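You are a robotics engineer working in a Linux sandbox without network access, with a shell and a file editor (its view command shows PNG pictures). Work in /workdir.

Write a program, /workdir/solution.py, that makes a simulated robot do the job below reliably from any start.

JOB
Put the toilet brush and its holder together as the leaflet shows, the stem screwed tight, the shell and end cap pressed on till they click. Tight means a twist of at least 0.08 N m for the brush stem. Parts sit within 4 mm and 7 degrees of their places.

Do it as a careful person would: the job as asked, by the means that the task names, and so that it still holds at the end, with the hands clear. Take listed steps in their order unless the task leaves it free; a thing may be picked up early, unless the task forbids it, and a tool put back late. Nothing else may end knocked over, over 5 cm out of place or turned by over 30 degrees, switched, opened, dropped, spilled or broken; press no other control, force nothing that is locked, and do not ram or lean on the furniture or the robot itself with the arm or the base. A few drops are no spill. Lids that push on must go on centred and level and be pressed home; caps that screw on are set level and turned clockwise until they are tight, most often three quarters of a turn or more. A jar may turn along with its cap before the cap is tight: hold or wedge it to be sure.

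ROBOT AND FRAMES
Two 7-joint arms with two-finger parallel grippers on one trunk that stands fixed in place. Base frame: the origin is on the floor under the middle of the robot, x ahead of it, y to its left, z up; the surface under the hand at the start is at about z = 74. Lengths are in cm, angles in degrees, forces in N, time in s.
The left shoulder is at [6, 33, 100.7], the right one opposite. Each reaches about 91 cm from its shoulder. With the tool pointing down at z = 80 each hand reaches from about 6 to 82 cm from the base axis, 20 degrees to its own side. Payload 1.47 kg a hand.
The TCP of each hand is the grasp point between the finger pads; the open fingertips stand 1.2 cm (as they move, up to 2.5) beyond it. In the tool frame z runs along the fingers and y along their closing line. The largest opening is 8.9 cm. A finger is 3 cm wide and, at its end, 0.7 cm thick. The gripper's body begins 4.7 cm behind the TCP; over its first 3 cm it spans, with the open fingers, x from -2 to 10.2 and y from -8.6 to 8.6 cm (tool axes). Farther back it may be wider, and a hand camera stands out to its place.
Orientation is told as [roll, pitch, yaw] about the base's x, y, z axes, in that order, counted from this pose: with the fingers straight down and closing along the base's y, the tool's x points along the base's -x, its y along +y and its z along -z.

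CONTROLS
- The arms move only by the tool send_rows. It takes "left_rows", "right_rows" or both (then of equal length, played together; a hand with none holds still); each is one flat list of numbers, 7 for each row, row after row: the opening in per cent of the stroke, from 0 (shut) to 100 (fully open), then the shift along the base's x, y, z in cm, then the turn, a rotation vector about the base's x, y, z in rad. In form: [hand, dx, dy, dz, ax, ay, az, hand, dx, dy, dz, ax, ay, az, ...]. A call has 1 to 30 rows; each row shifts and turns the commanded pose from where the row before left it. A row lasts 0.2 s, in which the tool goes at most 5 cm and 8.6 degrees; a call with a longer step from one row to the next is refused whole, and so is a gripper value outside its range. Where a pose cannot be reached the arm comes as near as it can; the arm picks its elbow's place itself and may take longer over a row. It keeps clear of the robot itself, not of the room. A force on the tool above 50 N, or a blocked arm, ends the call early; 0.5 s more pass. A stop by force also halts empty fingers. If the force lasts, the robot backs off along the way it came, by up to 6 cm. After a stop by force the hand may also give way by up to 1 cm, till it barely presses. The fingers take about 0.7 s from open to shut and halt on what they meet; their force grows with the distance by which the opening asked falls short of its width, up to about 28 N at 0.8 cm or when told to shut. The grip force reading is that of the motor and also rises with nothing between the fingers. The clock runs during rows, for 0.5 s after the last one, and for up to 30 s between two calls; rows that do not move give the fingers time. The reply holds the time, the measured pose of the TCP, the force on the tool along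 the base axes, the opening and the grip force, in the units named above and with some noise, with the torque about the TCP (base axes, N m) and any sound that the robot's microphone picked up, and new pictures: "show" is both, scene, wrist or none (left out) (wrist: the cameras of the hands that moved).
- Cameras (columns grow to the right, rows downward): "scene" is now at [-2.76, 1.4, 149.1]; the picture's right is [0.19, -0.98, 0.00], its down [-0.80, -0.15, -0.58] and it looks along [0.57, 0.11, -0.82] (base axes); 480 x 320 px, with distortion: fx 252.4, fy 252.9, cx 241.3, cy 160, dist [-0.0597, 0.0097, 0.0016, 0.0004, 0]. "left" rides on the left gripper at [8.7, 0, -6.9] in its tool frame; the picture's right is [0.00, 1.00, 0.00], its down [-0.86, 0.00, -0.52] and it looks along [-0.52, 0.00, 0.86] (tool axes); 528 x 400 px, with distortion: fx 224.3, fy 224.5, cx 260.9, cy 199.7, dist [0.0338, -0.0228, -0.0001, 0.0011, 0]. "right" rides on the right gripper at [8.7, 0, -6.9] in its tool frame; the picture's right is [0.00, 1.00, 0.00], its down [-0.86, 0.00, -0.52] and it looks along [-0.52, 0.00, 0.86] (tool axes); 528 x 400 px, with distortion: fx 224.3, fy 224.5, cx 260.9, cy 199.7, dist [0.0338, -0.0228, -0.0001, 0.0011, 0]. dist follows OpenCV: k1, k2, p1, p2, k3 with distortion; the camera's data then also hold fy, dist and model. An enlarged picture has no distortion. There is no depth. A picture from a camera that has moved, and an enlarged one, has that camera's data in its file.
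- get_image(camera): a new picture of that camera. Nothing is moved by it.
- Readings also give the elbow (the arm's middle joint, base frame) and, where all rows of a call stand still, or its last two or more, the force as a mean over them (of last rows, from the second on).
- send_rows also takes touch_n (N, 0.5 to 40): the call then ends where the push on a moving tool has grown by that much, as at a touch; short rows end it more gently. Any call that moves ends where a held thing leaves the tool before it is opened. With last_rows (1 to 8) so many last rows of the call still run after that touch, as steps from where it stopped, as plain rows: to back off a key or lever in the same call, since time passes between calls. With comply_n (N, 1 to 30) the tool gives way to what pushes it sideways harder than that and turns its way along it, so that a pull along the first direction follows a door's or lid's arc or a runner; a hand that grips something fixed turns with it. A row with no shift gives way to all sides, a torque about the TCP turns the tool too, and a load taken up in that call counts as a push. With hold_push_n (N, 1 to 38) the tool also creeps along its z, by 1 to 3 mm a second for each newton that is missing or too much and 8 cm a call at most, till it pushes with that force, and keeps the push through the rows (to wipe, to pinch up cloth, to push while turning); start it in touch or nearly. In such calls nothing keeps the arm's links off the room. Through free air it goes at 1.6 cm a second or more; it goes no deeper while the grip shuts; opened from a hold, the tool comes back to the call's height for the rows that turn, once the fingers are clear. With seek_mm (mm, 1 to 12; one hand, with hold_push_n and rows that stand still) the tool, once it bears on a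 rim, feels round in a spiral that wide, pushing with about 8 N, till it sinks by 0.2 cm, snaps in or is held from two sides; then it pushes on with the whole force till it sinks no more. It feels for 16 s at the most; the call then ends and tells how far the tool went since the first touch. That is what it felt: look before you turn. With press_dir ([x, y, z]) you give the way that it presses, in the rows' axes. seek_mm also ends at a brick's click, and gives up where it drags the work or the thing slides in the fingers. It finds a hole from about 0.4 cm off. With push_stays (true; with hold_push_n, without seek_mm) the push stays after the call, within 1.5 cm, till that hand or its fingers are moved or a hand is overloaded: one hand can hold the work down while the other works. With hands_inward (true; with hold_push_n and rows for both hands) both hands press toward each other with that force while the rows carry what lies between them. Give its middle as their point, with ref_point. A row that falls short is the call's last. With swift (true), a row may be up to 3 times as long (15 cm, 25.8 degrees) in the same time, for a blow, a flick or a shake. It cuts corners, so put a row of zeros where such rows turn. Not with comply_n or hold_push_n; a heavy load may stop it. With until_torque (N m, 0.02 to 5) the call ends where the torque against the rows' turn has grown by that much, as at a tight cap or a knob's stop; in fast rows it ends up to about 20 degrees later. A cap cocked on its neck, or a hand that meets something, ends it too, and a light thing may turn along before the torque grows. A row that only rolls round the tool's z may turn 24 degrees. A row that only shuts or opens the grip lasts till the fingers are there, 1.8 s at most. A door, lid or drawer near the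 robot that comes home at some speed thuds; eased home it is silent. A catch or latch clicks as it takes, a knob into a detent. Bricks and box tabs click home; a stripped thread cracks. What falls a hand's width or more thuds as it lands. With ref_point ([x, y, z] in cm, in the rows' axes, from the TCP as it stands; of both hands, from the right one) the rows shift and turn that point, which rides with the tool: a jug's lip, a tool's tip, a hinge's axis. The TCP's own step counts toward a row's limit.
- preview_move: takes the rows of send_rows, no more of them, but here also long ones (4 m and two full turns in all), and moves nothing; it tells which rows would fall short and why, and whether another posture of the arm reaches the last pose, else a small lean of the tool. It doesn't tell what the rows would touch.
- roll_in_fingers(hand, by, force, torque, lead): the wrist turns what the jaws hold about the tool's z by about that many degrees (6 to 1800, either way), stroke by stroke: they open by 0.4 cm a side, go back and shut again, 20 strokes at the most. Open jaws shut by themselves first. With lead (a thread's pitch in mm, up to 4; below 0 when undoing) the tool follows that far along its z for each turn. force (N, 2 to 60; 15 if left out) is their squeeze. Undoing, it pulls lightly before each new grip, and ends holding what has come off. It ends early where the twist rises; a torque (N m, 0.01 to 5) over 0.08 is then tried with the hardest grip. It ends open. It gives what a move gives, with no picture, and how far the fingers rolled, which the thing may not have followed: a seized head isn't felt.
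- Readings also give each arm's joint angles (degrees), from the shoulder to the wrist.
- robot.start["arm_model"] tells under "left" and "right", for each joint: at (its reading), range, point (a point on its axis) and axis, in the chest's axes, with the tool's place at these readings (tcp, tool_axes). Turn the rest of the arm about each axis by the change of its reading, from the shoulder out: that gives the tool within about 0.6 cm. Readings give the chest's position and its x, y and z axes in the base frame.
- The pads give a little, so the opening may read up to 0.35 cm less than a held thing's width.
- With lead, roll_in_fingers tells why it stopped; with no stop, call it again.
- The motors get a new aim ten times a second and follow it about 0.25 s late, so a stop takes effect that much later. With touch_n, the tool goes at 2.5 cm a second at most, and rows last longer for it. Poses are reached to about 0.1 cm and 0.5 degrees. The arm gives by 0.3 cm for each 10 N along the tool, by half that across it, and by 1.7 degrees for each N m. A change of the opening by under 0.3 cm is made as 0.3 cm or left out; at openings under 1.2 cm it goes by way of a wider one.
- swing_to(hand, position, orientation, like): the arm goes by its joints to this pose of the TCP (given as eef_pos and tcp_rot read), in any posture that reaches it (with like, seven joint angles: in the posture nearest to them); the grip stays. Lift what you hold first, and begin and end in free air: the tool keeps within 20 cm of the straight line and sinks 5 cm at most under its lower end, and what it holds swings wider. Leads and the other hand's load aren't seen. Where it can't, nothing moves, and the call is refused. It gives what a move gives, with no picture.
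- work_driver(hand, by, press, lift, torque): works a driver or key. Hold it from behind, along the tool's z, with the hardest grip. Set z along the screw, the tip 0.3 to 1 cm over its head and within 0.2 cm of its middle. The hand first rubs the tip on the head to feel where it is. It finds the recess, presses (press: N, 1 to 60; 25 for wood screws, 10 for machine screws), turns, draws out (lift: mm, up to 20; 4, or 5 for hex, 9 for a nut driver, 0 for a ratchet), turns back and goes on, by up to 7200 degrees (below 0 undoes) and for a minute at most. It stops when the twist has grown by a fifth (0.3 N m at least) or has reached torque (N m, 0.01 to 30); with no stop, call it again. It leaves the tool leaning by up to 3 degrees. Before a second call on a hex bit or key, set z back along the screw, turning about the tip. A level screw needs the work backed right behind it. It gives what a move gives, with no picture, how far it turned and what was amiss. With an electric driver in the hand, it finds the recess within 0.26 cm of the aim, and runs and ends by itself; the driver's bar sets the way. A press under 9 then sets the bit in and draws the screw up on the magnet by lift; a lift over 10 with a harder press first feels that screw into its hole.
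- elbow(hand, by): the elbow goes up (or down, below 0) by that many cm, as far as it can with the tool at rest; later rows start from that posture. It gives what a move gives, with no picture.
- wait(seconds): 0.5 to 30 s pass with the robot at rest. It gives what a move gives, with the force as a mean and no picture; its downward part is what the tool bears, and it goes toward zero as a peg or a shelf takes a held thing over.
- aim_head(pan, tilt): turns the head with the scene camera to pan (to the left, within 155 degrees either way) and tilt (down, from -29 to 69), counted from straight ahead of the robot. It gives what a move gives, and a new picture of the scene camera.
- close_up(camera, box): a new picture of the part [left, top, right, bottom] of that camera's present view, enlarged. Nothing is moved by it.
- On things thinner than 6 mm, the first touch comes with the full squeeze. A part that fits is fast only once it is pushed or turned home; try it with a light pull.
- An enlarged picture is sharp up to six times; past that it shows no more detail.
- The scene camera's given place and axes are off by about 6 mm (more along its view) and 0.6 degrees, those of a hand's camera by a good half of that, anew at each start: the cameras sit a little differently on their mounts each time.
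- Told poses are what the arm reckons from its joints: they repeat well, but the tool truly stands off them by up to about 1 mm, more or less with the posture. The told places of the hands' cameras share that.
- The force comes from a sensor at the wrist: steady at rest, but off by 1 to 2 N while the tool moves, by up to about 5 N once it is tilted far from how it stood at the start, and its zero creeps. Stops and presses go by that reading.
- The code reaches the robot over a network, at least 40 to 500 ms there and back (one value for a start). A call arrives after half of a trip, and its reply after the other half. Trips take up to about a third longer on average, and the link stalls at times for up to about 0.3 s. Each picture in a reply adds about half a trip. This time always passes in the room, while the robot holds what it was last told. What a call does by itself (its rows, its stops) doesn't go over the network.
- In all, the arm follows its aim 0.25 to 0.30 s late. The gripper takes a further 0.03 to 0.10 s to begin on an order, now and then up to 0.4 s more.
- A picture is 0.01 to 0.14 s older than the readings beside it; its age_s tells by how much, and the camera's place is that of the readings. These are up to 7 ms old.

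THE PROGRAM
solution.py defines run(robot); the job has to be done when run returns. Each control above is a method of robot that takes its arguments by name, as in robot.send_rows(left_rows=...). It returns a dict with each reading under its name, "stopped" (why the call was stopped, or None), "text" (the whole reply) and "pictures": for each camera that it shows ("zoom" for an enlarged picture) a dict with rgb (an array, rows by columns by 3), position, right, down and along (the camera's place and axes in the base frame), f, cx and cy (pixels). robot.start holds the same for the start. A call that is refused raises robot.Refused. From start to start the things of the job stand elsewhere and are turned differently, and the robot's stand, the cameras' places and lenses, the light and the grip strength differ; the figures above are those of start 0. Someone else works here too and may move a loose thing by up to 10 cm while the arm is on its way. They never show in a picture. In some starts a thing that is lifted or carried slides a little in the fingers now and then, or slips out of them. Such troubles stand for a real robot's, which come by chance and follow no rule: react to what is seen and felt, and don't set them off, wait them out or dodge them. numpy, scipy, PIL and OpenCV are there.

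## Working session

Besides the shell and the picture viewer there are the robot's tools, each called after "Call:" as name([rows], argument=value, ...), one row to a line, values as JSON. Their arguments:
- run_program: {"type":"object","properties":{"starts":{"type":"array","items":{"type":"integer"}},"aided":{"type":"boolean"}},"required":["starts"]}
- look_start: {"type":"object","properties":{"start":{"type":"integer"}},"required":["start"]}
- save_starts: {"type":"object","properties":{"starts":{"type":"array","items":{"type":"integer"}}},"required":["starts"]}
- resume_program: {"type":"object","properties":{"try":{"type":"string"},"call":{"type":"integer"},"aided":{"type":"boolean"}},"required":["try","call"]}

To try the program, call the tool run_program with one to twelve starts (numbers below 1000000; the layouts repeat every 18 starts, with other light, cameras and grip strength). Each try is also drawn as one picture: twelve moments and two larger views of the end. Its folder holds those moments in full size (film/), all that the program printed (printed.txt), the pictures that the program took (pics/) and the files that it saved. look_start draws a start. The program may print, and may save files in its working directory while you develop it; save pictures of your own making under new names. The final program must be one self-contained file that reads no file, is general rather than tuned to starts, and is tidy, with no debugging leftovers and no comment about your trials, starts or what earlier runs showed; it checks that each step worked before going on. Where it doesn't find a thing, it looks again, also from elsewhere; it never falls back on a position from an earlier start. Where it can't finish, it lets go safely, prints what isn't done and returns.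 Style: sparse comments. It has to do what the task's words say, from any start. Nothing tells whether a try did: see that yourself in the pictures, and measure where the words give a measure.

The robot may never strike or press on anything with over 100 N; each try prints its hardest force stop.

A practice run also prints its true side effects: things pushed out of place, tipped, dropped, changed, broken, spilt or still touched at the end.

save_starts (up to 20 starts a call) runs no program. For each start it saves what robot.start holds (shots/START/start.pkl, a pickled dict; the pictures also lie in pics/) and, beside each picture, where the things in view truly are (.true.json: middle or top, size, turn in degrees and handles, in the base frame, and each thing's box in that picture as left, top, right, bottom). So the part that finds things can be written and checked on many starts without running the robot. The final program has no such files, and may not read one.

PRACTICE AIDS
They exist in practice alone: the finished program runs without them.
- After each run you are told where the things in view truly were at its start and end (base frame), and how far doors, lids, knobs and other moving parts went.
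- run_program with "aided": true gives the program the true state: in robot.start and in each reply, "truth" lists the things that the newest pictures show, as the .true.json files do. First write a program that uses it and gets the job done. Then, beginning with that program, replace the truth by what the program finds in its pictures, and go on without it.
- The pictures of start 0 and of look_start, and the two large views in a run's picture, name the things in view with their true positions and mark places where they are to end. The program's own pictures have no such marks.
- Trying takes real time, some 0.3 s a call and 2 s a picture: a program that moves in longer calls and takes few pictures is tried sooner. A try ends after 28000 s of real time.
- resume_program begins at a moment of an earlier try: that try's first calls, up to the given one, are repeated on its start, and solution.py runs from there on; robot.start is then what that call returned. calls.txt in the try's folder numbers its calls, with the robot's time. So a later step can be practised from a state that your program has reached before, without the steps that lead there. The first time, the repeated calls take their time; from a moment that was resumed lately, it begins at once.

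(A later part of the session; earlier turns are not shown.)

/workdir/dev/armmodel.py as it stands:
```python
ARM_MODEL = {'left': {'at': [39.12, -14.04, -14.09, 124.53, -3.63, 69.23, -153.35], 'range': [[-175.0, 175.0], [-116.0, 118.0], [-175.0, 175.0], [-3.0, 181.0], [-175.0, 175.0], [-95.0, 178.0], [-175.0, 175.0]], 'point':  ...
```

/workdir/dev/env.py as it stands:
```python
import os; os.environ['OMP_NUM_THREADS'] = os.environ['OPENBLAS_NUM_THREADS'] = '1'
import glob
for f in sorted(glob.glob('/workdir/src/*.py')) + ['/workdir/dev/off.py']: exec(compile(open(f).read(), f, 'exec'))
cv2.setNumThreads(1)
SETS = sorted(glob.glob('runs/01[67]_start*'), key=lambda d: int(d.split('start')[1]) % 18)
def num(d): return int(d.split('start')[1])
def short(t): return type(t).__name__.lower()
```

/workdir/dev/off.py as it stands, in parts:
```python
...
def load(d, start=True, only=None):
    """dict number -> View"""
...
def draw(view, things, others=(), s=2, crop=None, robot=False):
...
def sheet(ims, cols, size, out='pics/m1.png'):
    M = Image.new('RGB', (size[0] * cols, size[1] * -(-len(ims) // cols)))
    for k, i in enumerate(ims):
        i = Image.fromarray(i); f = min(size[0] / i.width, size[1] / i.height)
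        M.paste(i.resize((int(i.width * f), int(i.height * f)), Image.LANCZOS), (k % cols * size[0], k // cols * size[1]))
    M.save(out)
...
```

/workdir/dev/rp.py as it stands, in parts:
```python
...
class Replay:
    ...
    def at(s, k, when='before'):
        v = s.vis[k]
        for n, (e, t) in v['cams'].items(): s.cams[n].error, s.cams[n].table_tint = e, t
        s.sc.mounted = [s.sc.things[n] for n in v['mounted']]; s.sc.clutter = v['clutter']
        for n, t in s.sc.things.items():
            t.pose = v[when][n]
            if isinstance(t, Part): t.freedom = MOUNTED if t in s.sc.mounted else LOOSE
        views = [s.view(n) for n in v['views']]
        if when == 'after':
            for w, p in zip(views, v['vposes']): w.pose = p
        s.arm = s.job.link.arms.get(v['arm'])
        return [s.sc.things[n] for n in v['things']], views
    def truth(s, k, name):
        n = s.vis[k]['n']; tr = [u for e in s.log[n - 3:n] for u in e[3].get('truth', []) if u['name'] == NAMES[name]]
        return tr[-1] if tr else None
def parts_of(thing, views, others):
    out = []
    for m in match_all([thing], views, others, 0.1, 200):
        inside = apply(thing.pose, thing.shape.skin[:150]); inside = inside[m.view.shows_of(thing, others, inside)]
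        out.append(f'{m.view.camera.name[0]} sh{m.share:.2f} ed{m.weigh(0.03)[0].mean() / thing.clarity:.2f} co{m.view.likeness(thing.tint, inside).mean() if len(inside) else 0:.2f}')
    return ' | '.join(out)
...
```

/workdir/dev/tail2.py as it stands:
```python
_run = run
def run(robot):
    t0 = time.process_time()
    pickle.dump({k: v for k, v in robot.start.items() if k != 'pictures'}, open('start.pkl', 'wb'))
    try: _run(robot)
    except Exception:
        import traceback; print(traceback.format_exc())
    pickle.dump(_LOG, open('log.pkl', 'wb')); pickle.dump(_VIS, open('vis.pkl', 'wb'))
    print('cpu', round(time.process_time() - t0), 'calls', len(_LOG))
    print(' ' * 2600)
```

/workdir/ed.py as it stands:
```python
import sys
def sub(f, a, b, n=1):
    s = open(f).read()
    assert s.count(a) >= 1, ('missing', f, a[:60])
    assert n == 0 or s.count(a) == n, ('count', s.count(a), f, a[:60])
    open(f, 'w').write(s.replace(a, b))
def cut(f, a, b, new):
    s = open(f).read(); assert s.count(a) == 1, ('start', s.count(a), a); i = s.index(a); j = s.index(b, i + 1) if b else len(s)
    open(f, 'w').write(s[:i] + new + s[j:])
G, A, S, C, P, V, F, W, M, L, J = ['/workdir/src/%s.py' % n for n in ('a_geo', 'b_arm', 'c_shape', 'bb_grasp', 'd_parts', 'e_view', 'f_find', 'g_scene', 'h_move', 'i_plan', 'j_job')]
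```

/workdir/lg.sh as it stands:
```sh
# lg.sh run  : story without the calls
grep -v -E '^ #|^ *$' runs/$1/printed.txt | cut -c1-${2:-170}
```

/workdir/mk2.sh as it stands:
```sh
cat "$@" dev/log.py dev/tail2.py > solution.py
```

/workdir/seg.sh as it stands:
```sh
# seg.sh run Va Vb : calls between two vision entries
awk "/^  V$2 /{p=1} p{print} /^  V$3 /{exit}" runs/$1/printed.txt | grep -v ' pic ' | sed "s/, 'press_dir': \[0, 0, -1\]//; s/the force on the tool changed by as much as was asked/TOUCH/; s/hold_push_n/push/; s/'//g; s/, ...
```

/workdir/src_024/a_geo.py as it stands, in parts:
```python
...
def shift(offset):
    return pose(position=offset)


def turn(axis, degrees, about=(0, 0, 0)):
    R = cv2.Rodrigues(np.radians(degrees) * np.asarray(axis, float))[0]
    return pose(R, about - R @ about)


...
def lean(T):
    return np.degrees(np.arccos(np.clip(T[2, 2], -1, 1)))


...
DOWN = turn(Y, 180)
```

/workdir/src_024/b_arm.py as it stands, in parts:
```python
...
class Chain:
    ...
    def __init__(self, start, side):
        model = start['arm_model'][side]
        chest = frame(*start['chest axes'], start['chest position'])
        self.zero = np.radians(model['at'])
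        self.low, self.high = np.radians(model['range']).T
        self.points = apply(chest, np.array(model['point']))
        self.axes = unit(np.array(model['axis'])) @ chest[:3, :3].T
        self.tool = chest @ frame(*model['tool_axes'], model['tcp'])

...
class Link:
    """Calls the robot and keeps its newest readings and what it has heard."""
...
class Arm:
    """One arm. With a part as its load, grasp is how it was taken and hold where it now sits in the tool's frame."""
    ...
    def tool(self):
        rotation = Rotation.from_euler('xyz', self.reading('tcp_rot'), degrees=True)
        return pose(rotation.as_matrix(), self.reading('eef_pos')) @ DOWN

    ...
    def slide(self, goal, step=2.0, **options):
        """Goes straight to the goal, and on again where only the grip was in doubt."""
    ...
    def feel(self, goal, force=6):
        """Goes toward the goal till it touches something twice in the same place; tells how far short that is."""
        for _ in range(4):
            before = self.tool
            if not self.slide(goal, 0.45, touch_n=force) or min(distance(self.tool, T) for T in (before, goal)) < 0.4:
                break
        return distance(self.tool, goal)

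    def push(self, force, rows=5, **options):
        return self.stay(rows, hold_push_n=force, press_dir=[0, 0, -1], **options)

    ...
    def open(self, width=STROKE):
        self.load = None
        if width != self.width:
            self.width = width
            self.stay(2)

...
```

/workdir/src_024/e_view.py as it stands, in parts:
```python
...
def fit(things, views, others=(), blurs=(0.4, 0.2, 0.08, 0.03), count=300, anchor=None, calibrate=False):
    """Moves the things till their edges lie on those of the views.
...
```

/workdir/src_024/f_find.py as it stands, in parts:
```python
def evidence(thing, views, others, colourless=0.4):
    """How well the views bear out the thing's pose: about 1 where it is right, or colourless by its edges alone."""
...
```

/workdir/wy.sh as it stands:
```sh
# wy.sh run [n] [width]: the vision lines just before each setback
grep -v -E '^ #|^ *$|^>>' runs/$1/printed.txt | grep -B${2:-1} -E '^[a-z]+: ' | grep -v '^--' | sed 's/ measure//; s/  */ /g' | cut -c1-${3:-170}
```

```bash
cd /workdir && for s in 12 3; do echo == $s; bash wy.sh 024_start$s; done
```

```text
== 12
 V18 lrs shell [48.37 15.08 80.1 ] l0 e0.72/0.98 err[-0.1 -0.2 -0.1] ; foot [48.37 15.08 74.84] l0 e0.69/0.98 err[-0.1 -0.2 -0.1]
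shell: it did not click
 V23 lrs shell [36. -9.95 88.02] l90 e0.34/0.34 err[-0.1 -0.5 0. ]
shell: it is not as it was
 V27 lrs shell [48.4 15.13 80.06] l0 e0.75/0.86 ; foot [48.38 15.1 74.85] l0 e0.71/0.97
shell: it did not click
 V46 ls head [48.9 16.02 94.25] l0 e0.48/0.53 err[-0.5 -0.2 0.4] ; cup [48.8 16.1 81.69] l0 e0.29/0.32 err[-0.1 -0.1 -0. ]
head: it does not show where it should
head: no hand can bring it to its place
head: no hand can bring it to its place
 V58 lrs guard [48.8 16.06 94.79] l0 e0.31/0.38 err[-0.1 0.1 -0. ] ; head [48.68 16.09 84.2 ] l0 e0.62/0.75 err[-0.1 -0.2 0. ]
guard: it does not show where it should
 V59 lrs guard [48.65 16.17 94.85] l0 e0.26/0.31 err[-0.2 0.1 -0.1] ; head [48.68 16.09 84.19] l0 e0.62/0.77 err[-0.1 -0.2 -0. ]
guard: it does not show where it should
 V60 lrs guard [48.64 16.15 94.84] l0 e0.31/0.37 err[-0.2 0.1 -0.1] ; head [48.68 16.09 84.18] l0 e0.66/0.83 err[-0.1 -0.2 -0. ]
guard: it does not show where it should
 V72 lrs stem [44. -4.02 87.99] l36 e0.15/0.15 err[0.7 2.6 4.6]
stem: it is not as it was
 V73 lrs stem [44. -4.03 88.08] l36 e0.17/0.17 err[0.7 2.7 4.6]
stem: it is not as it was
 V74 lrs stem [43.99 -3.92 88.06] l36 e0.19/0.19 err[0.7 2.8 4.7]
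stem: it is not as it was
 flip cap [ 0. -0. 1.] 0.791
cap: the fingers did not get hold of it
 V101 lrs cap [ 48.79 16.15 109.97] l0 e0.09/0.13 err[ 0.1 -0.1 0.1] ; stem [48.79 16.05 98.31] l0 e0.20/0.22 err[-0.1 -0.1 0. ]
cap: it does not show where it should
== 3
 flip shell [ 0.01 -0.97 0.24] 0.472
shell: it is not as it was
shell: it slipped out of the fingers
 V39 lrs guard [32.09 22.8 75.34] l0 e1.08/1.08 err[-0.1 0.1 0.1]
guard: the fingers did not get hold of it
```

```bash
cd /workdir && python3 dev/rp.py 024_start0 15 74 75
```

```text
15 shell l sh0.45 ed0.29 co0.18 | r sh0.62 ed0.09 co0.39 | s sh0.20 ed0.41 co0.39
15 foot l sh0.26 ed0.45 co0.29 | r sh0.67 ed0.24 co0.37 | s sh0.69 ed0.88 co0.39
74 cap l sh0.28 ed0.36 co0.44 | r sh0.63 ed0.69 co0.13 | s sh0.49 ed0.16 co0.14
74 foot 
74 shell 
74 cup 
74 head 
74 guard r sh0.13 ed1.04 co0.86
74 stem l sh0.13 ed0.18 co0.70 | r sh0.15 ed0.87 co0.42 | s sh0.15 ed0.74 co0.36
74 grip l sh0.77 ed0.35 co0.54 | r sh0.84 ed1.19 co0.54 | s sh0.81 ed0.56 co0.72
75 cap l sh0.22 ed0.09 co0.44 | r sh0.63 ed0.25 co0.20 | s sh0.40 ed0.17 co0.14
75 foot 
75 shell 
75 cup 
75 head 
75 guard r sh0.15 ed0.91 co0.93
75 stem l sh0.13 ed0.27 co0.76 | r sh0.24 ed0.39 co0.46 | s sh0.20 ed0.76 co0.39
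75 grip l sh0.78 ed0.86 co0.49 | r sh0.83 ed1.04 co0.53 | s sh0.85 ed0.51 co0.72
```

View /workdir/pics/m1.png

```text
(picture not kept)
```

```bash
cd /workdir && python3 - <<'EOF'
from ed import *
sub('dev/rp.py', "        s.arm = s.job.link.arms.get(v['arm'])\n", """        s.arm = s.job.link.arms.get(v['arm'])
        p = s.sc.things[v['things'][0]]
        for a in s.job.arms:
            a.load = None
            rows = [e[2][a.side + '_rows'] for e in s.log[:v['n']] if a.side + '_rows' in e[2]]
            if when == 'before' and isinstance(p, Part) and p.pose is not None and rows[-1][0] == 0 and a.opening > 0.15 and norm(p.skin - a.tool[:3, 3], axis=1).min() < 3.5:
                a.load, a.hold = p, inv(a.tool) @ p.pose
""")
EOF
cat > dev/t16.py <<'EOF'
# fitted evidence of the measures that were rejected
exec(open('dev/rp.py').read().split("if __name__")[0])
ims = []
for spec in sys.argv[1:]:
    run, ks = spec.split(':'); R = Replay(run); sc = R.sc
    for k in map(int, ks.split(',')):
        things, views = R.at(k); fit(things, views, sc.found, anchor=R.arm)
        show = things[:1] + ([sc.summit] if len(things) > 1 else [])
        for t in show:
            tr = R.truth(k, t.name)
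            print(run, k, t.name, f'e{evidence(t, views, sc.found, .85):.2f}', (t.middle - tr['centre']).round(1) if tr else '', f'l{lean(t.pose):.0f}', parts_of(t, views, sc.found))
        row = [draw(v, things, sc.found, s=1.5, robot=True) for v in views]
        ims += row + [np.zeros((10, 10, 3), np.uint8)] * (-len(row) % 3)
sheet(ims[:9], 3, (500, 378))
EOF
python3 dev/t16.py 024_start0:15,74 024_start6:34,61,65 024_start0:18,29,75,81,90 024_start12:23,46,58,101
```

```text
024_start0 15 shell e0.88 [-0.1  0.  -0.1] l1 l sh0.47 ed0.74 co0.14 | r sh0.71 ed1.00 co0.39 | s sh0.23 ed1.17 co0.37
024_start0 15 foot e0.89 [-0.1  0.1 -0.1] l0 l sh0.15 ed0.99 co0.37 | r sh0.60 ed0.95 co0.31 | s sh0.65 ed0.95 co0.37
024_start0 74 cap e1.04 [0.  0.1 0.1] l1 l sh0.33 ed0.96 co0.39 | r sh0.62 ed1.23 co0.13 | s sh0.53 ed1.04 co0.10
024_start0 74 stem e0.94 [-0.   0.1  0. ] l0 l sh0.14 ed1.01 co0.68 | r sh0.16 ed1.42 co0.49 | s sh0.16 ed0.99 co0.27
024_start6 34 guard e0.88 [ 0.1 -0.2  0. ] l0 l sh0.75 ed0.99 co0.29 | r sh0.66 ed0.82 co0.23 | s sh0.68 ed0.96 co0.38
024_start6 34 head e1.19 [ 0.1 -0.1  0. ] l0 l sh0.52 ed1.30 co0.32 | r sh0.46 ed1.00 co0.26 | s sh0.49 ed1.49 co0.22
024_start6 61 cap e1.02 [0.1 0.  0.1] l2 l sh0.33 ed1.02 co0.39 | r sh0.64 ed1.18 co0.10
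024_start6 61 stem e0.58 [ 0.1 -0.  -0. ] l0 l sh0.14 ed1.03 co0.52 | r sh0.16 ed0.57 co0.53
024_start6 65 cap e1.02 [0.1 0.1 0.1] l2 l sh0.33 ed0.98 co0.38 | r sh0.66 ed1.19 co0.14
024_start6 65 stem e0.63 [ 0.  0. -0.] l0 l sh0.14 ed0.99 co0.54 | r sh0.15 ed0.73 co0.52
024_start0 18 shell e0.91 [-0.1  0.1 -0. ] l0 l sh0.46 ed0.78 co0.15 | r sh0.65 ed1.00 co0.39 | s sh0.21 ed1.38 co0.33
024_start0 18 foot e0.91 [-0.2  0.1 -0. ] l0 l sh0.06 ed1.10 co0.55 | r sh0.58 ed0.96 co0.37 | s sh0.67 ed0.98 co0.38
024_start0 29 shell e0.75 [-0.1  0.1 -0.1] l90 l sh0.77 ed0.75 co0.41 | r sh0.98 ed0.58 co0.75 | s sh0.68 ed1.10 co0.65
024_start0 75 cap e0.95 [-0.   0.2  0.1] l1 l sh0.27 ed1.02 co0.36 | r sh0.63 ed1.01 co0.20 | s sh0.48 ed1.03 co0.21
024_start0 75 stem e0.95 [-0.1  0.1 -0. ] l0 l sh0.14 ed1.01 co0.73 | r sh0.20 ed1.25 co0.55 | s sh0.20 ed1.08 co0.27
024_start0 81 cap e0.61 [-0.1  0.   0.1] l11 l sh1.00 ed0.59 co0.53 | r sh1.00 ed0.53 co0.61 | s sh1.00 ed0.78 co0.54
024_start0 90 cap e1.10 [-0.3 -0.  -0. ] l0 l sh0.62 ed1.11 co0.78 | r sh0.62 ed1.27 co0.47
024_start0 90 stem e0.57 [-0.3 -0.1 -0.1] l0 l sh0.14 ed0.93 co0.66 | r sh0.04 ed0.86 co0.01
024_start12 23 shell e0.76 [ 0.  -0.1  0.1] l91 l sh0.98 ed0.79 co0.49 | r sh0.76 ed0.71 co0.53 | s sh0.89 ed0.84 co0.66
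024_start12 46 head e0.77 [-0.4 -0.2  0.4] l1 l sh0.45 ed0.60 co0.31 | s sh0.55 ed1.04 co0.50
024_start12 46 cup e1.11 [-0.  -0.2  0.1] l0 l sh0.41 ed1.25 co0.44 | s sh0.41 ed1.25 co0.43
024_start12 58 guard e0.82 [-0.1 -0.2  0.1] l0 l sh0.77 ed0.88 co0.43 | r sh0.68 ed0.86 co0.13 | s sh0.63 ed0.85 co0.36
024_start12 58 head e1.24 [-0.1 -0.2  0. ] l0 l sh0.47 ed1.34 co0.34 | r sh0.51 ed1.34 co0.21 | s sh0.43 ed1.32 co0.29
024_start12 101 cap e0.98 [-0.1 -0.2 -0. ] l0 l sh0.61 ed1.15 co0.30 | r sh0.23 ed0.92 co0.04 | s sh0.37 ed1.05 co0.19
024_start12 101 stem e1.03 [-0.2 -0.2 -0.1] l0 l sh0.17 ed1.44 co0.15 | r sh0.33 ed1.04 co0.58 | s sh0.30 ed1.11 co0.45
```

View /workdir/pics/m1.png

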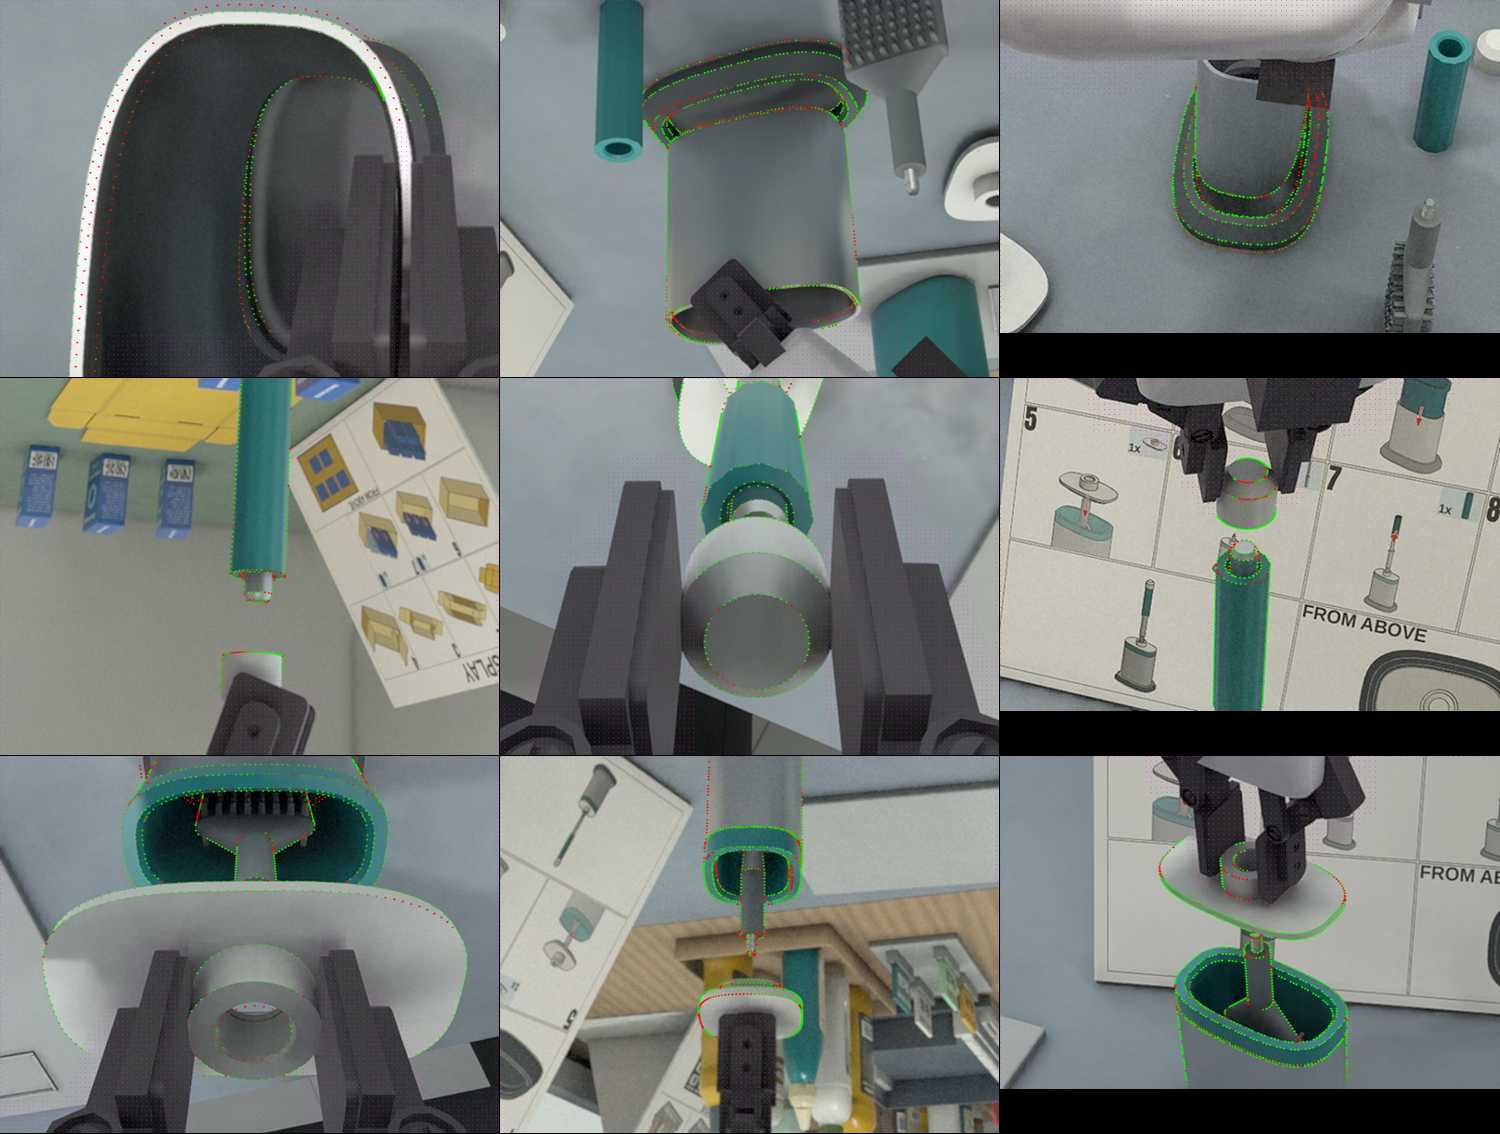

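```bash
cd /workdir && bash lg.sh 024_start12 150 | sed 's/ measure//; s/  */ /g' | awk '/V13 /{p=1} /attempt cup/{exit} p' | grep -v "cup \[" ; bash seg.sh 024_start12 17 19 200 | grep -E "push|touch"
```

```text
 V13 lrs shell [31.51 28.07 76.96] l90 e1.05/1.05 err[-0.1 -0.1 0.1]
 flip shell [-0.34 0.94 -0.01] 0.086
>> take shell 
 V14 lrs shell [31.56 28.14 76.85] l90 e1.09/1.09 err[-0. -0.1 -0.1]
 flip shell [-0.34 0.94 -0.01] 0.191
<< take left c0.5 seatsTrue [ 0. 2.75 10.5 ] [ 0. 0. -1.]
>> insert left shell
 V15 lrs shell [48.09 14.83 81.53] l4 e0.86/1.03 err[-0. -0.2 0. ] ; foot [48.48 15.13 74.93] l0 e0.62/0.91 err[-0. -0.2 0. ]
 V16 lrs shell [48.43 15.09 81.8 ] l0 e0.82/1.00 err[-0.1 -0.2 -0. ] ; foot [48.49 15.13 74.93] l0 e0.66/0.96 err[-0. -0.2 0. ]
>> press shell 
 V17 lrs shell [48.42 15.09 80.1 ] l0 e0.72/0.96 err[-0.1 -0.2 -0.1] ; foot [48.38 15.09 74.88] l0 e0.73/1.00 err[-0.1 -0.2 -0. ]
>> press shell 
 V18 lrs shell [48.37 15.08 80.1 ] l0 e0.72/0.98 err[-0.1 -0.2 -0.1] ; foot [48.37 15.08 74.84] l0 e0.69/0.98 err[-0.1 -0.2 -0.1]
shell: it did not click
>> attempt shell
 V19 lrs foot [48.42 15.16 74.91] l0 e0.96/1.05 err[-0.1 -0.1 0. ]
 V21 lrs shell [48.39 15.2 80.37] l180 e0.98/1.02 err[-0.1 -0.1 0.2]
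 flip shell [ 0. -0. -1.] 0.999
>> take shell 
 V22 lrs shell [48.46 15.37 80.47] l179 e0.73/0.91 err[-0. 0.1 0.3]
 flip shell [ 0.01 0. -1. ] 1.0
<< take right c0.0 seatsFalse [0. 0. 1.97] [-0. 0. 1.]
>> hand_over right 
>> take shell 
 V23 lrs shell [36. -9.95 88.02] l90 e0.34/0.34 err[-0.1 -0.5 0. ]
shell: it is not as it was
>> attempt shell
>> hand_over right 
>> take shell 
 V24 lrs shell [36.18 -9.57 88.1 ] l91 e0.76/0.76 err[ 0.1 -0.1 0.1]
 flip shell [ 0.02 1. -0.02] 0.749
<< take left c0.0 seatsTrue [-0. 0. 9.33] [ 0. 0. -1.]
>> insert left shell
 V25 lrs shell [48.44 14.96 83.65] l0 e0.84/0.86 err[ 0. -0.1 -0.1] ; foot [48.51 15.17 74.97] l0 e0.68/0.89 err[ 0. -0.1 0.1]
>> press shell 
 V26 lrs shell [48.46 15.09 80.08] l1 e0.76/0.85 err[-0.1 -0.2 0.1] ; foot [48.39 15.1 74.88] l0 e0.75/0.95 err[-0.1 -0.2 -0. ]
>> press shell 
 V27 lrs shell [48.4 15.13 80.06] l0 e0.75/0.86 ; foot [48.38 15.1 74.85] l0 e0.71/0.97
shell: it did not click
>> attempt shell
 V28 lrs foot [48.47 15.18 74.9 ] l0 e0.90/1.00
 V30 lrs shell [48.49 15.24 80.15] l180 e1.10/1.10
 flip shell [-0. 0. -1.] 1.206
>> take shell 
 V31 lrs shell [48.5 15.37 80.15] l180 e0.94/1.12
 flip shell [ 0. 0. -1.] 1.36
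<< take right c0.0 seatsFalse [0. 0. 1.97] [-0. 0. 1.]
>> hand_over right 
>> take shell 
 V32 lrs shell [ 36.13 -10. 88.12] l91 e1.04/1.04 err[-0.1 -0.2 0.1]
 flip shell [ 0.03 1. -0.02] 1.528
<< take left c0.0 seatsTrue [-0. 0. 9.33] [ 0. 0. -1.]
>> insert left shell
 V33 lrs shell [48.5 15.07 83.6 ] l0 e0.84/0.91 err[-0. -0.2 -0. ] ; foot [48.57 15.16 74.87] l0 e0.73/0.92 err[-0. -0.1 -0. ]
>> press shell 
 V34 lrs shell [48.47 15.11 80.07] l0 e0.73/0.99 err[-0.1 -0.2 -0.1] ; foot [48.44 15.12 74.84] l0 e0.69/0.97 err[-0.2 -0.2 -0.1]
 #92 t138 send5 L {touch_n: 6} [48.38,15.05,87.35] [0.0,0.0,-178.1] F [-0.7,-0.1,1.2] op 6.76 stopped in row 5 (left hand): TOUCH; the commanded pose now lies on the rows line,as far along as the tool
 #93 t140 send5 L {push: 15} [48.6,15.1,87.3] [-0.3,0.3,-177.7] F [-4.2,3.1,15.0] op 6.72 
 #94 t143 send5 L {push: 25} [48.79,15.11,86.89] [-0.6,0.5,-177.8] F [-4.6,4.2,21.4] op 7.48 
 #95 t145 send5 L {push: 32} [48.77,14.13,86.17] [1.1,1.0,-178.8] F [0.6,-1.9,0.9] op 6.93 stopped in row 5 (left hand): the held thing left the tool; the commanded pose is now the measured one
 #96 t147 send5 L {push: 38} [48.87,14.13,83.34] [1.3,1.3,-178.7] F [1.6,-2.0,3.7] op 7.2 
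 #97 t149 send5 L {push: 38} [49.33,13.39,82.0] [0.5,2.2,-179.3] F [-1.0,-9.2,26.6] op 7.33 
 #107 t160 send5 L {touch_n: 6} [48.36,15.02,87.38] [-0.2,-0.2,-177.5] F [-0.3,0.1,1.4] op 6.68 stopped in row 5 (left hand): TOUCH; the commanded pose now lies on the rows line,as far along as the to
 #108 t161 send2 L {touch_n: 6} [48.38,15.01,87.38] [-0.3,-0.1,-177.6] F [-0.6,0.1,1.4] op 6.68 stopped in row 2 (left hand): TOUCH; the commanded pose now lies on the rows line,as far along as the to
 #109 t163 send5 L {push: 15} [48.49,14.97,87.26] [-0.5,0.3,-177.6] F [-4.6,1.6,15.3] op 6.89 
 #110 t165 send5 L {push: 25} [48.63,14.96,86.81] [-0.7,0.5,-177.5] F [-2.7,2.1,15.6] op 7.92 
 #111 t167 send5 L {push: 32} [48.83,15.12,86.98] [-0.5,0.6,-177.3] F [-8.5,7.3,30.7] op 7.35 
 #112 t170 send5 L {push: 38} [48.7,14.0,85.74] [1.0,0.8,-178.5] F [0.7,-2.1,0.8] op 6.95 stopped in row 5 (left hand): the held thing left the tool; the commanded pose is now the measured one
 #113 t171 send5 L {push: 38} [48.86,13.98,83.07] [1.1,1.0,-178.6] F [1.5,-2.7,4.2] op 6.76 
```

```bash
cd /workdir && sed -n '88,96p' runs/024_start12/calls.txt | cut -c1-100; cat > dev/x12.py <<'EOF'
def run(robot):
    link = Link(robot); link.readings.setdefault('arm_model', ARM_MODEL)
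    arm = Arm(link, 'left'); arm.width = 6.8
    arm.slide(shift(2 * Z) @ arm.tool); arm.open()
    at = lambda z, d=(0, 0.25): shift((48.42, 15.1, z)) @ turn(Z, -134) @ shift((*d, 0)) @ DOWN
    arm.slide(at(89)); arm.slide(at(84))
    arm.feel(at(79.5))
    link('get_image', camera='right'); link('close_up', camera='right', box=[200, 150, 330, 250])
    for f in (15, 25, 32, 38, 38):
        arm.push(f)
    link('close_up', camera='right', box=[200, 150, 330, 250])
    arm.slide(at(89))
EOF
python3 - <<'EOF'
import pickle, numpy as np
st = pickle.load(open('/workdir/runs/024_start12/start.pkl', 'rb'))
open('/workdir/dev/armmodel.py', 'w').write('from numpy import array\nARM_MODEL = ' + repr(st['arm_model']) + '\n')
EOF
bash mk2.sh src/*.py dev/armmodel.py dev/x12.py
```

```text
88 134.3 s close_up
89 134.6 s close_up
90 134.9 s close_up
91 136.2 s send_rows
92 137.9 s send_rows
93 140.2 s send_rows
94 142.8 s send_rows
95 145.1 s send_rows
96 147.3 s send_rows
```

Call:
resume_program(try="024_start12", call=91)

```text
start 12: the program ran to its end; ended at 158 s after 15 calls; force stops 0; side effects: none; picture: runs/025_start12/film.png
truly, at the start (base frame, cm): holder foot middle [48.5, 15.3, 74.9], turned -134.0 degrees; drip cup middle [45.2, 42.7, 79.6], turned -20.0 degrees; brush head middle [41.4, 1.3, 75.0], turned 17.0 degrees; splash guard middle [51.0, 52.5, 76.0], turned 1.0 degrees; handle grip middle [53.8, -21.6, 79.0], turned -81.0 degrees; holder shell middle [31.6, 28.2, 76.9], turned -160.0 degrees; brush stem middle [49.6, -23.8, 83.0], turned -93.0 degrees; end cap middle [32.3, 17.3, 75.0], turned 84.0 degrees; brush parts board middle [39.9, -17.7, 75.6], turned -93.0 degrees; brush leaflet middle [73.3, 17.3, 87.3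], turned -90.0 degrees; cistern block box middle [56.0, -33.5, 78.1], turned -86.0 degrees; holder parts board middle [41.2, 45.3, 74.5], turned -94.0 degrees; cistern block box middle [65.0, -33.0, 78.1], turned -96.0 degrees; yellow display tray left front ear middle [51.1, -48.9, 74.1], turned to 0.0 degrees (shut 90.0, open 0.0); yellow display tray left inner wall middle [60.5, -43.1, 74.1], turned to 0.0 degrees (shut 90.0, open 0.0)
truly, at the end (base frame, cm): holder foot middle [48.5, 15.3, 74.9], turned -133.0 degrees; drip cup middle [45.2, 42.7, 79.6], turned -20.0 degrees; brush head middle [41.4, 1.3, 75.0], turned 17.0 degrees; splash guard middle [51.0, 52.5, 76.0], turned 1.0 degrees; handle grip middle [53.8, -21.6, 79.0], turned -81.0 degrees; holder shell middle [48.5, 15.3, 80.1], turned 47.0 degrees; brush stem middle [49.6, -23.8, 83.0], turned -93.0 degrees; end cap middle [32.3, 17.3, 75.0], turned 84.0 degrees; brush leaflet middle [73.3, 17.3, 87.3], turned -90.0 degrees; holder parts board middle [41.2, 45.3, 74.5], turned -94.0 degrees; brush parts board middle [39.9, -17.7, 75.6], turned -93.0 degrees; cistern block box middle [56.0, -33.5, 78.1], turned -86.0 degrees; yellow display tray left front ear middle [51.1, -48.9, 74.1], turned to 0.0 degrees (shut 90.0, open 0.0); cistern block box middle [65.0, -33.0, 78.1], turned -96.0 degrees; yellow display tray left inner wall middle [60.5, -43.1, 74.1], turned to 0.0 degrees (shut 90.0, open 0.0); yellow display tray left wall top middle [60.5, -46.0, 74.1], turned to 0.0 degrees (shut 90.0, open 0.0)
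truly, parts that move: yellow display tray left front ear turns from 90 (shut) to 0 (open) degrees: 0 at the start, 0 to 0 on the way, 0 at the end; yellow display tray left inner wall turns from 90 (shut) to 0 (open) degrees: 0 at the start, 0 to 0 on the way, 0 at the end; yellow display tray left wall top turns from 90 (shut) to 0 (open) degrees: 0 at the start, 0 to 0 on the way, 0 at the end
```

```bash
cd /workdir && grep -v '^ *$' runs/025_start12/printed.txt | sed "s/, 'press_dir': \[0, 0, -1\]//" | cut -c1-190; ls runs/025_start12/pics; python3 -c "
import cv2,glob
f=sorted(glob.glob('runs/025_start12/pics/*zoom*.png'))[-1]; cv2.imwrite('pics/m1.png', cv2.imread(f)[::-1,::-1])"
```

```text
 #1 t137 send2 L  [48.4, 14.95, 90.74] [-0.1, -0.1, -178.2] F [-0.1, -0.3, -0.1] op 6.76 
 #2 t139 send2 L  [48.39, 15.02, 90.73] [-0.1, -0.1, -178.2] F [-0.1, -0.3, -0.2] op 8.84 
 #3 t141 send7 L  [48.6, 14.83, 88.96] [-0.1, -0.1, -133.7] F [0.1, -0.2, -0.3] op 8.84 
 #4 t142 send4 L  [48.56, 14.98, 84.0] [0.0, 0.3, -134.3] F [0.0, -0.4, -0.4] op 8.88 
 #5 t145 send12 L {'touch_n': 6} [48.64, 14.98, 80.77] [0.3, 0.0, -134.3] F [0.3, -0.2, 0.3] op 8.84 stopped in row 10 (left hand): the force on the tool changed by as much as was asked; the
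 #6 t146 send4 L {'touch_n': 6} [48.65, 14.97, 80.77] [0.3, 0.0, -133.8] F [0.1, -0.1, 0.1] op 8.88 stopped in row 3 (left hand): the force on the tool changed by as much as was asked; the c
 #7 pic get_image right
 #8 pic close_up right
 #9 t149 send5 L {'hold_push_n': 15} [48.68, 14.98, 80.74] [-0.1, 0.1, -133.9] F [-4.7, 2.8, 13.7] op 8.88 
 #10 t150 send5 L {'hold_push_n': 25} [48.8, 14.96, 80.73] [-0.1, 0.1, -134.0] F [-8.6, 5.0, 25.3] op 8.88 
 #11 t152 send5 L {'hold_push_n': 32} [48.65, 15.01, 80.63] [0.1, 0.2, -133.9] F [-14.8, 6.6, 31.5] op 8.88 heard: snap
 #12 t154 send5 L {'hold_push_n': 38} [48.66, 15.0, 80.63] [0.2, 0.3, -133.9] F [-16.6, 8.5, 38.9] op 8.88 
 #13 t156 send5 L {'hold_push_n': 38} [48.67, 15.0, 80.63] [0.2, 0.3, -133.9] F [-15.7, 7.8, 36.9] op 8.88 
 #14 pic close_up right
 #15 t158 send6 L  [48.61, 14.9, 87.17] [-0.2, -0.5, -133.9] F [-0.1, -0.3, -0.3] op 8.88 
cpu 0 calls 15
119_right.json
119_right.png
120_zoom.json
120_zoom.png
127_zoom.json
127_zoom.png
```

View /workdir/pics/m1.png

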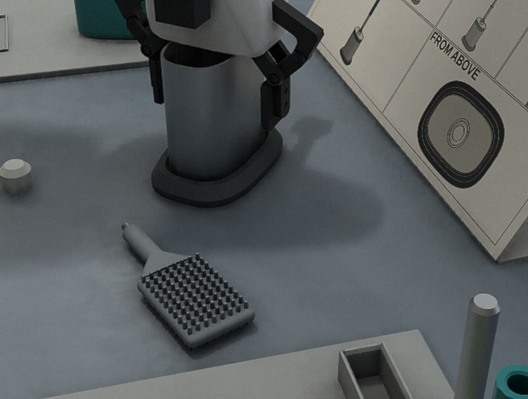

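```bash
cd /workdir && bash lg.sh 024_start12 150 | sed 's/ measure//; s/  */ /g' | awk '/attempt head/{p=1} /attempt guard/{p=0} /attempt stem/{p=1} /V73/{exit} p' | grep -v -E "lrs foot|>> take|lrs guard|lrs grip" | cut -c1-130; bash seg.sh 024_start12 71 72 150 | head -9; python3 dev/t16.py 024_start12:46,72 024_start0:81 >/dev/null
```

```text
>> attempt head
 V43 lrs head [41.35 0.98 75.06] l90 e0.96/0.96 err[-0.1 -0.3 0.1]
 V44 lrs head [41.3 1.27 75.06] l90 e1.03/1.03 err[-0.1 -0. 0.1]
<< take right c2.1 seatsTrue [ 0. 1.81 11.4 ] [-0. -1. -0.]
>> insert right head
 V45 ls head [48.43 15.82 96.38] l1 e0.80/0.87 err[-0.5 -0.3 0.4] ; cup [48.91 16.04 81.74] l0 e1.06/1.12 err[ 0. -0.2 0. ]
 V46 ls head [48.9 16.02 94.25] l0 e0.48/0.53 err[-0.5 -0.2 0.4] ; cup [48.8 16.1 81.69] l0 e0.29/0.32 err[-0.1 -0.1 -0. ]
head: it does not show where it should
>> attempt head
head: no hand can bring it to its place
>> attempt head
head: no hand can bring it to its place
>> set_down right
>> attempt head
 V49 lrs head [29.78 1.52 81.12] l3 e0.81/0.81 err[ 0.1 -0.2 0.1]
 V50 lrs head [29.63 1.48 80.98] l1 e1.05/1.05 err[-0.1 -0.2 -0. ]
<< take left c0.0 seatsTrue [-0. -0. 12.31] [ 0. 0. -1.]
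>> insert left head
 V51 lrs head [48.68 15.8 95.99] l0 e0.98/0.98 err[-0.1 -0.3 -0. ] ; cup [48.72 15.97 81.64] l0 e1.01/1.09 err[-0.2 -0.2 -0.1]
 V52 lrs head [48.65 15.98 94.16] l0 e0.94/0.94 err[-0.1 -0.2 -0. ] ; cup [48.72 16. 81.62] l0 e1.03/1.09 err[-0.2 -0.2 -0.1]
 V53 lrs head [48.73 16.14 84.19] l0 e1.28/1.30 err[-0.1 -0.2 -0. ] ; cup [48.77 16.14 81.68] l0 e1.22/1.22 err[-0.1 -0.2 -0. ]
>> attempt stem
 V70 lrs stem [ 49.39 -23.84 83.11] l0 e1.17/1.17 err[-0.2 -0. 0.1]
 V71 lrs stem [ 49.41 -23.68 83.24] l0 e1.03/1.03 err[-0.2 0.1 0.2]
<< take right c0.0 seatsFalse [-0.85 0. 9.61] [ 0.94 0. -0.34]
>> hand_over right 
 V72 lrs stem [44. -4.02 87.99] l36 e0.15/0.15 err[0.7 2.6 4.6]
stem: it is not as it was
>> attempt stem
>> hand_over right 
  V71 measure lrs stem [ 49.41 -23.68  83.24] l0 e1.03/1.03 err[-0.2  0.1  0.2]
 #539 t772 send3 R  [44.25,-27.63,86.7] [-1.7,-70.2,39.6] F [0.8,-0.1,2.0] op 3.36 
 #540 t776 send15 R {touch_n: 6} [48.75,-24.16,84.58] [-0.2,-70.4,37.7] F [0.9,0.1,1.5] op 3.36 
 #541 t777 send2 R  [48.76,-24.19,84.59] [-0.4,-70.4,38.0] F [1.4,-0.7,1.6] op 1.15 
<< take right c0.0 seatsFalse [-0.85  0.    9.61] [ 0.94  0.   -0.34]
 #542 t779 send5 R  [48.71,-24.21,88.55] [-0.2,-70.3,37.8] F [1.0,0.3,1.0] op 1.15 
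>> hand_over right 
 #543 t781 swin R  [46.8,-11.41,89.77] [14.3,-58.4,57.6] F [0.9,0.2,0.3] op 1.15 
 #544 t783 swin R  [44.28,-3.91,89.62] [12.1,-34.4,82.9] F [0.0,-0.1,-1.0] op 1.15 
```

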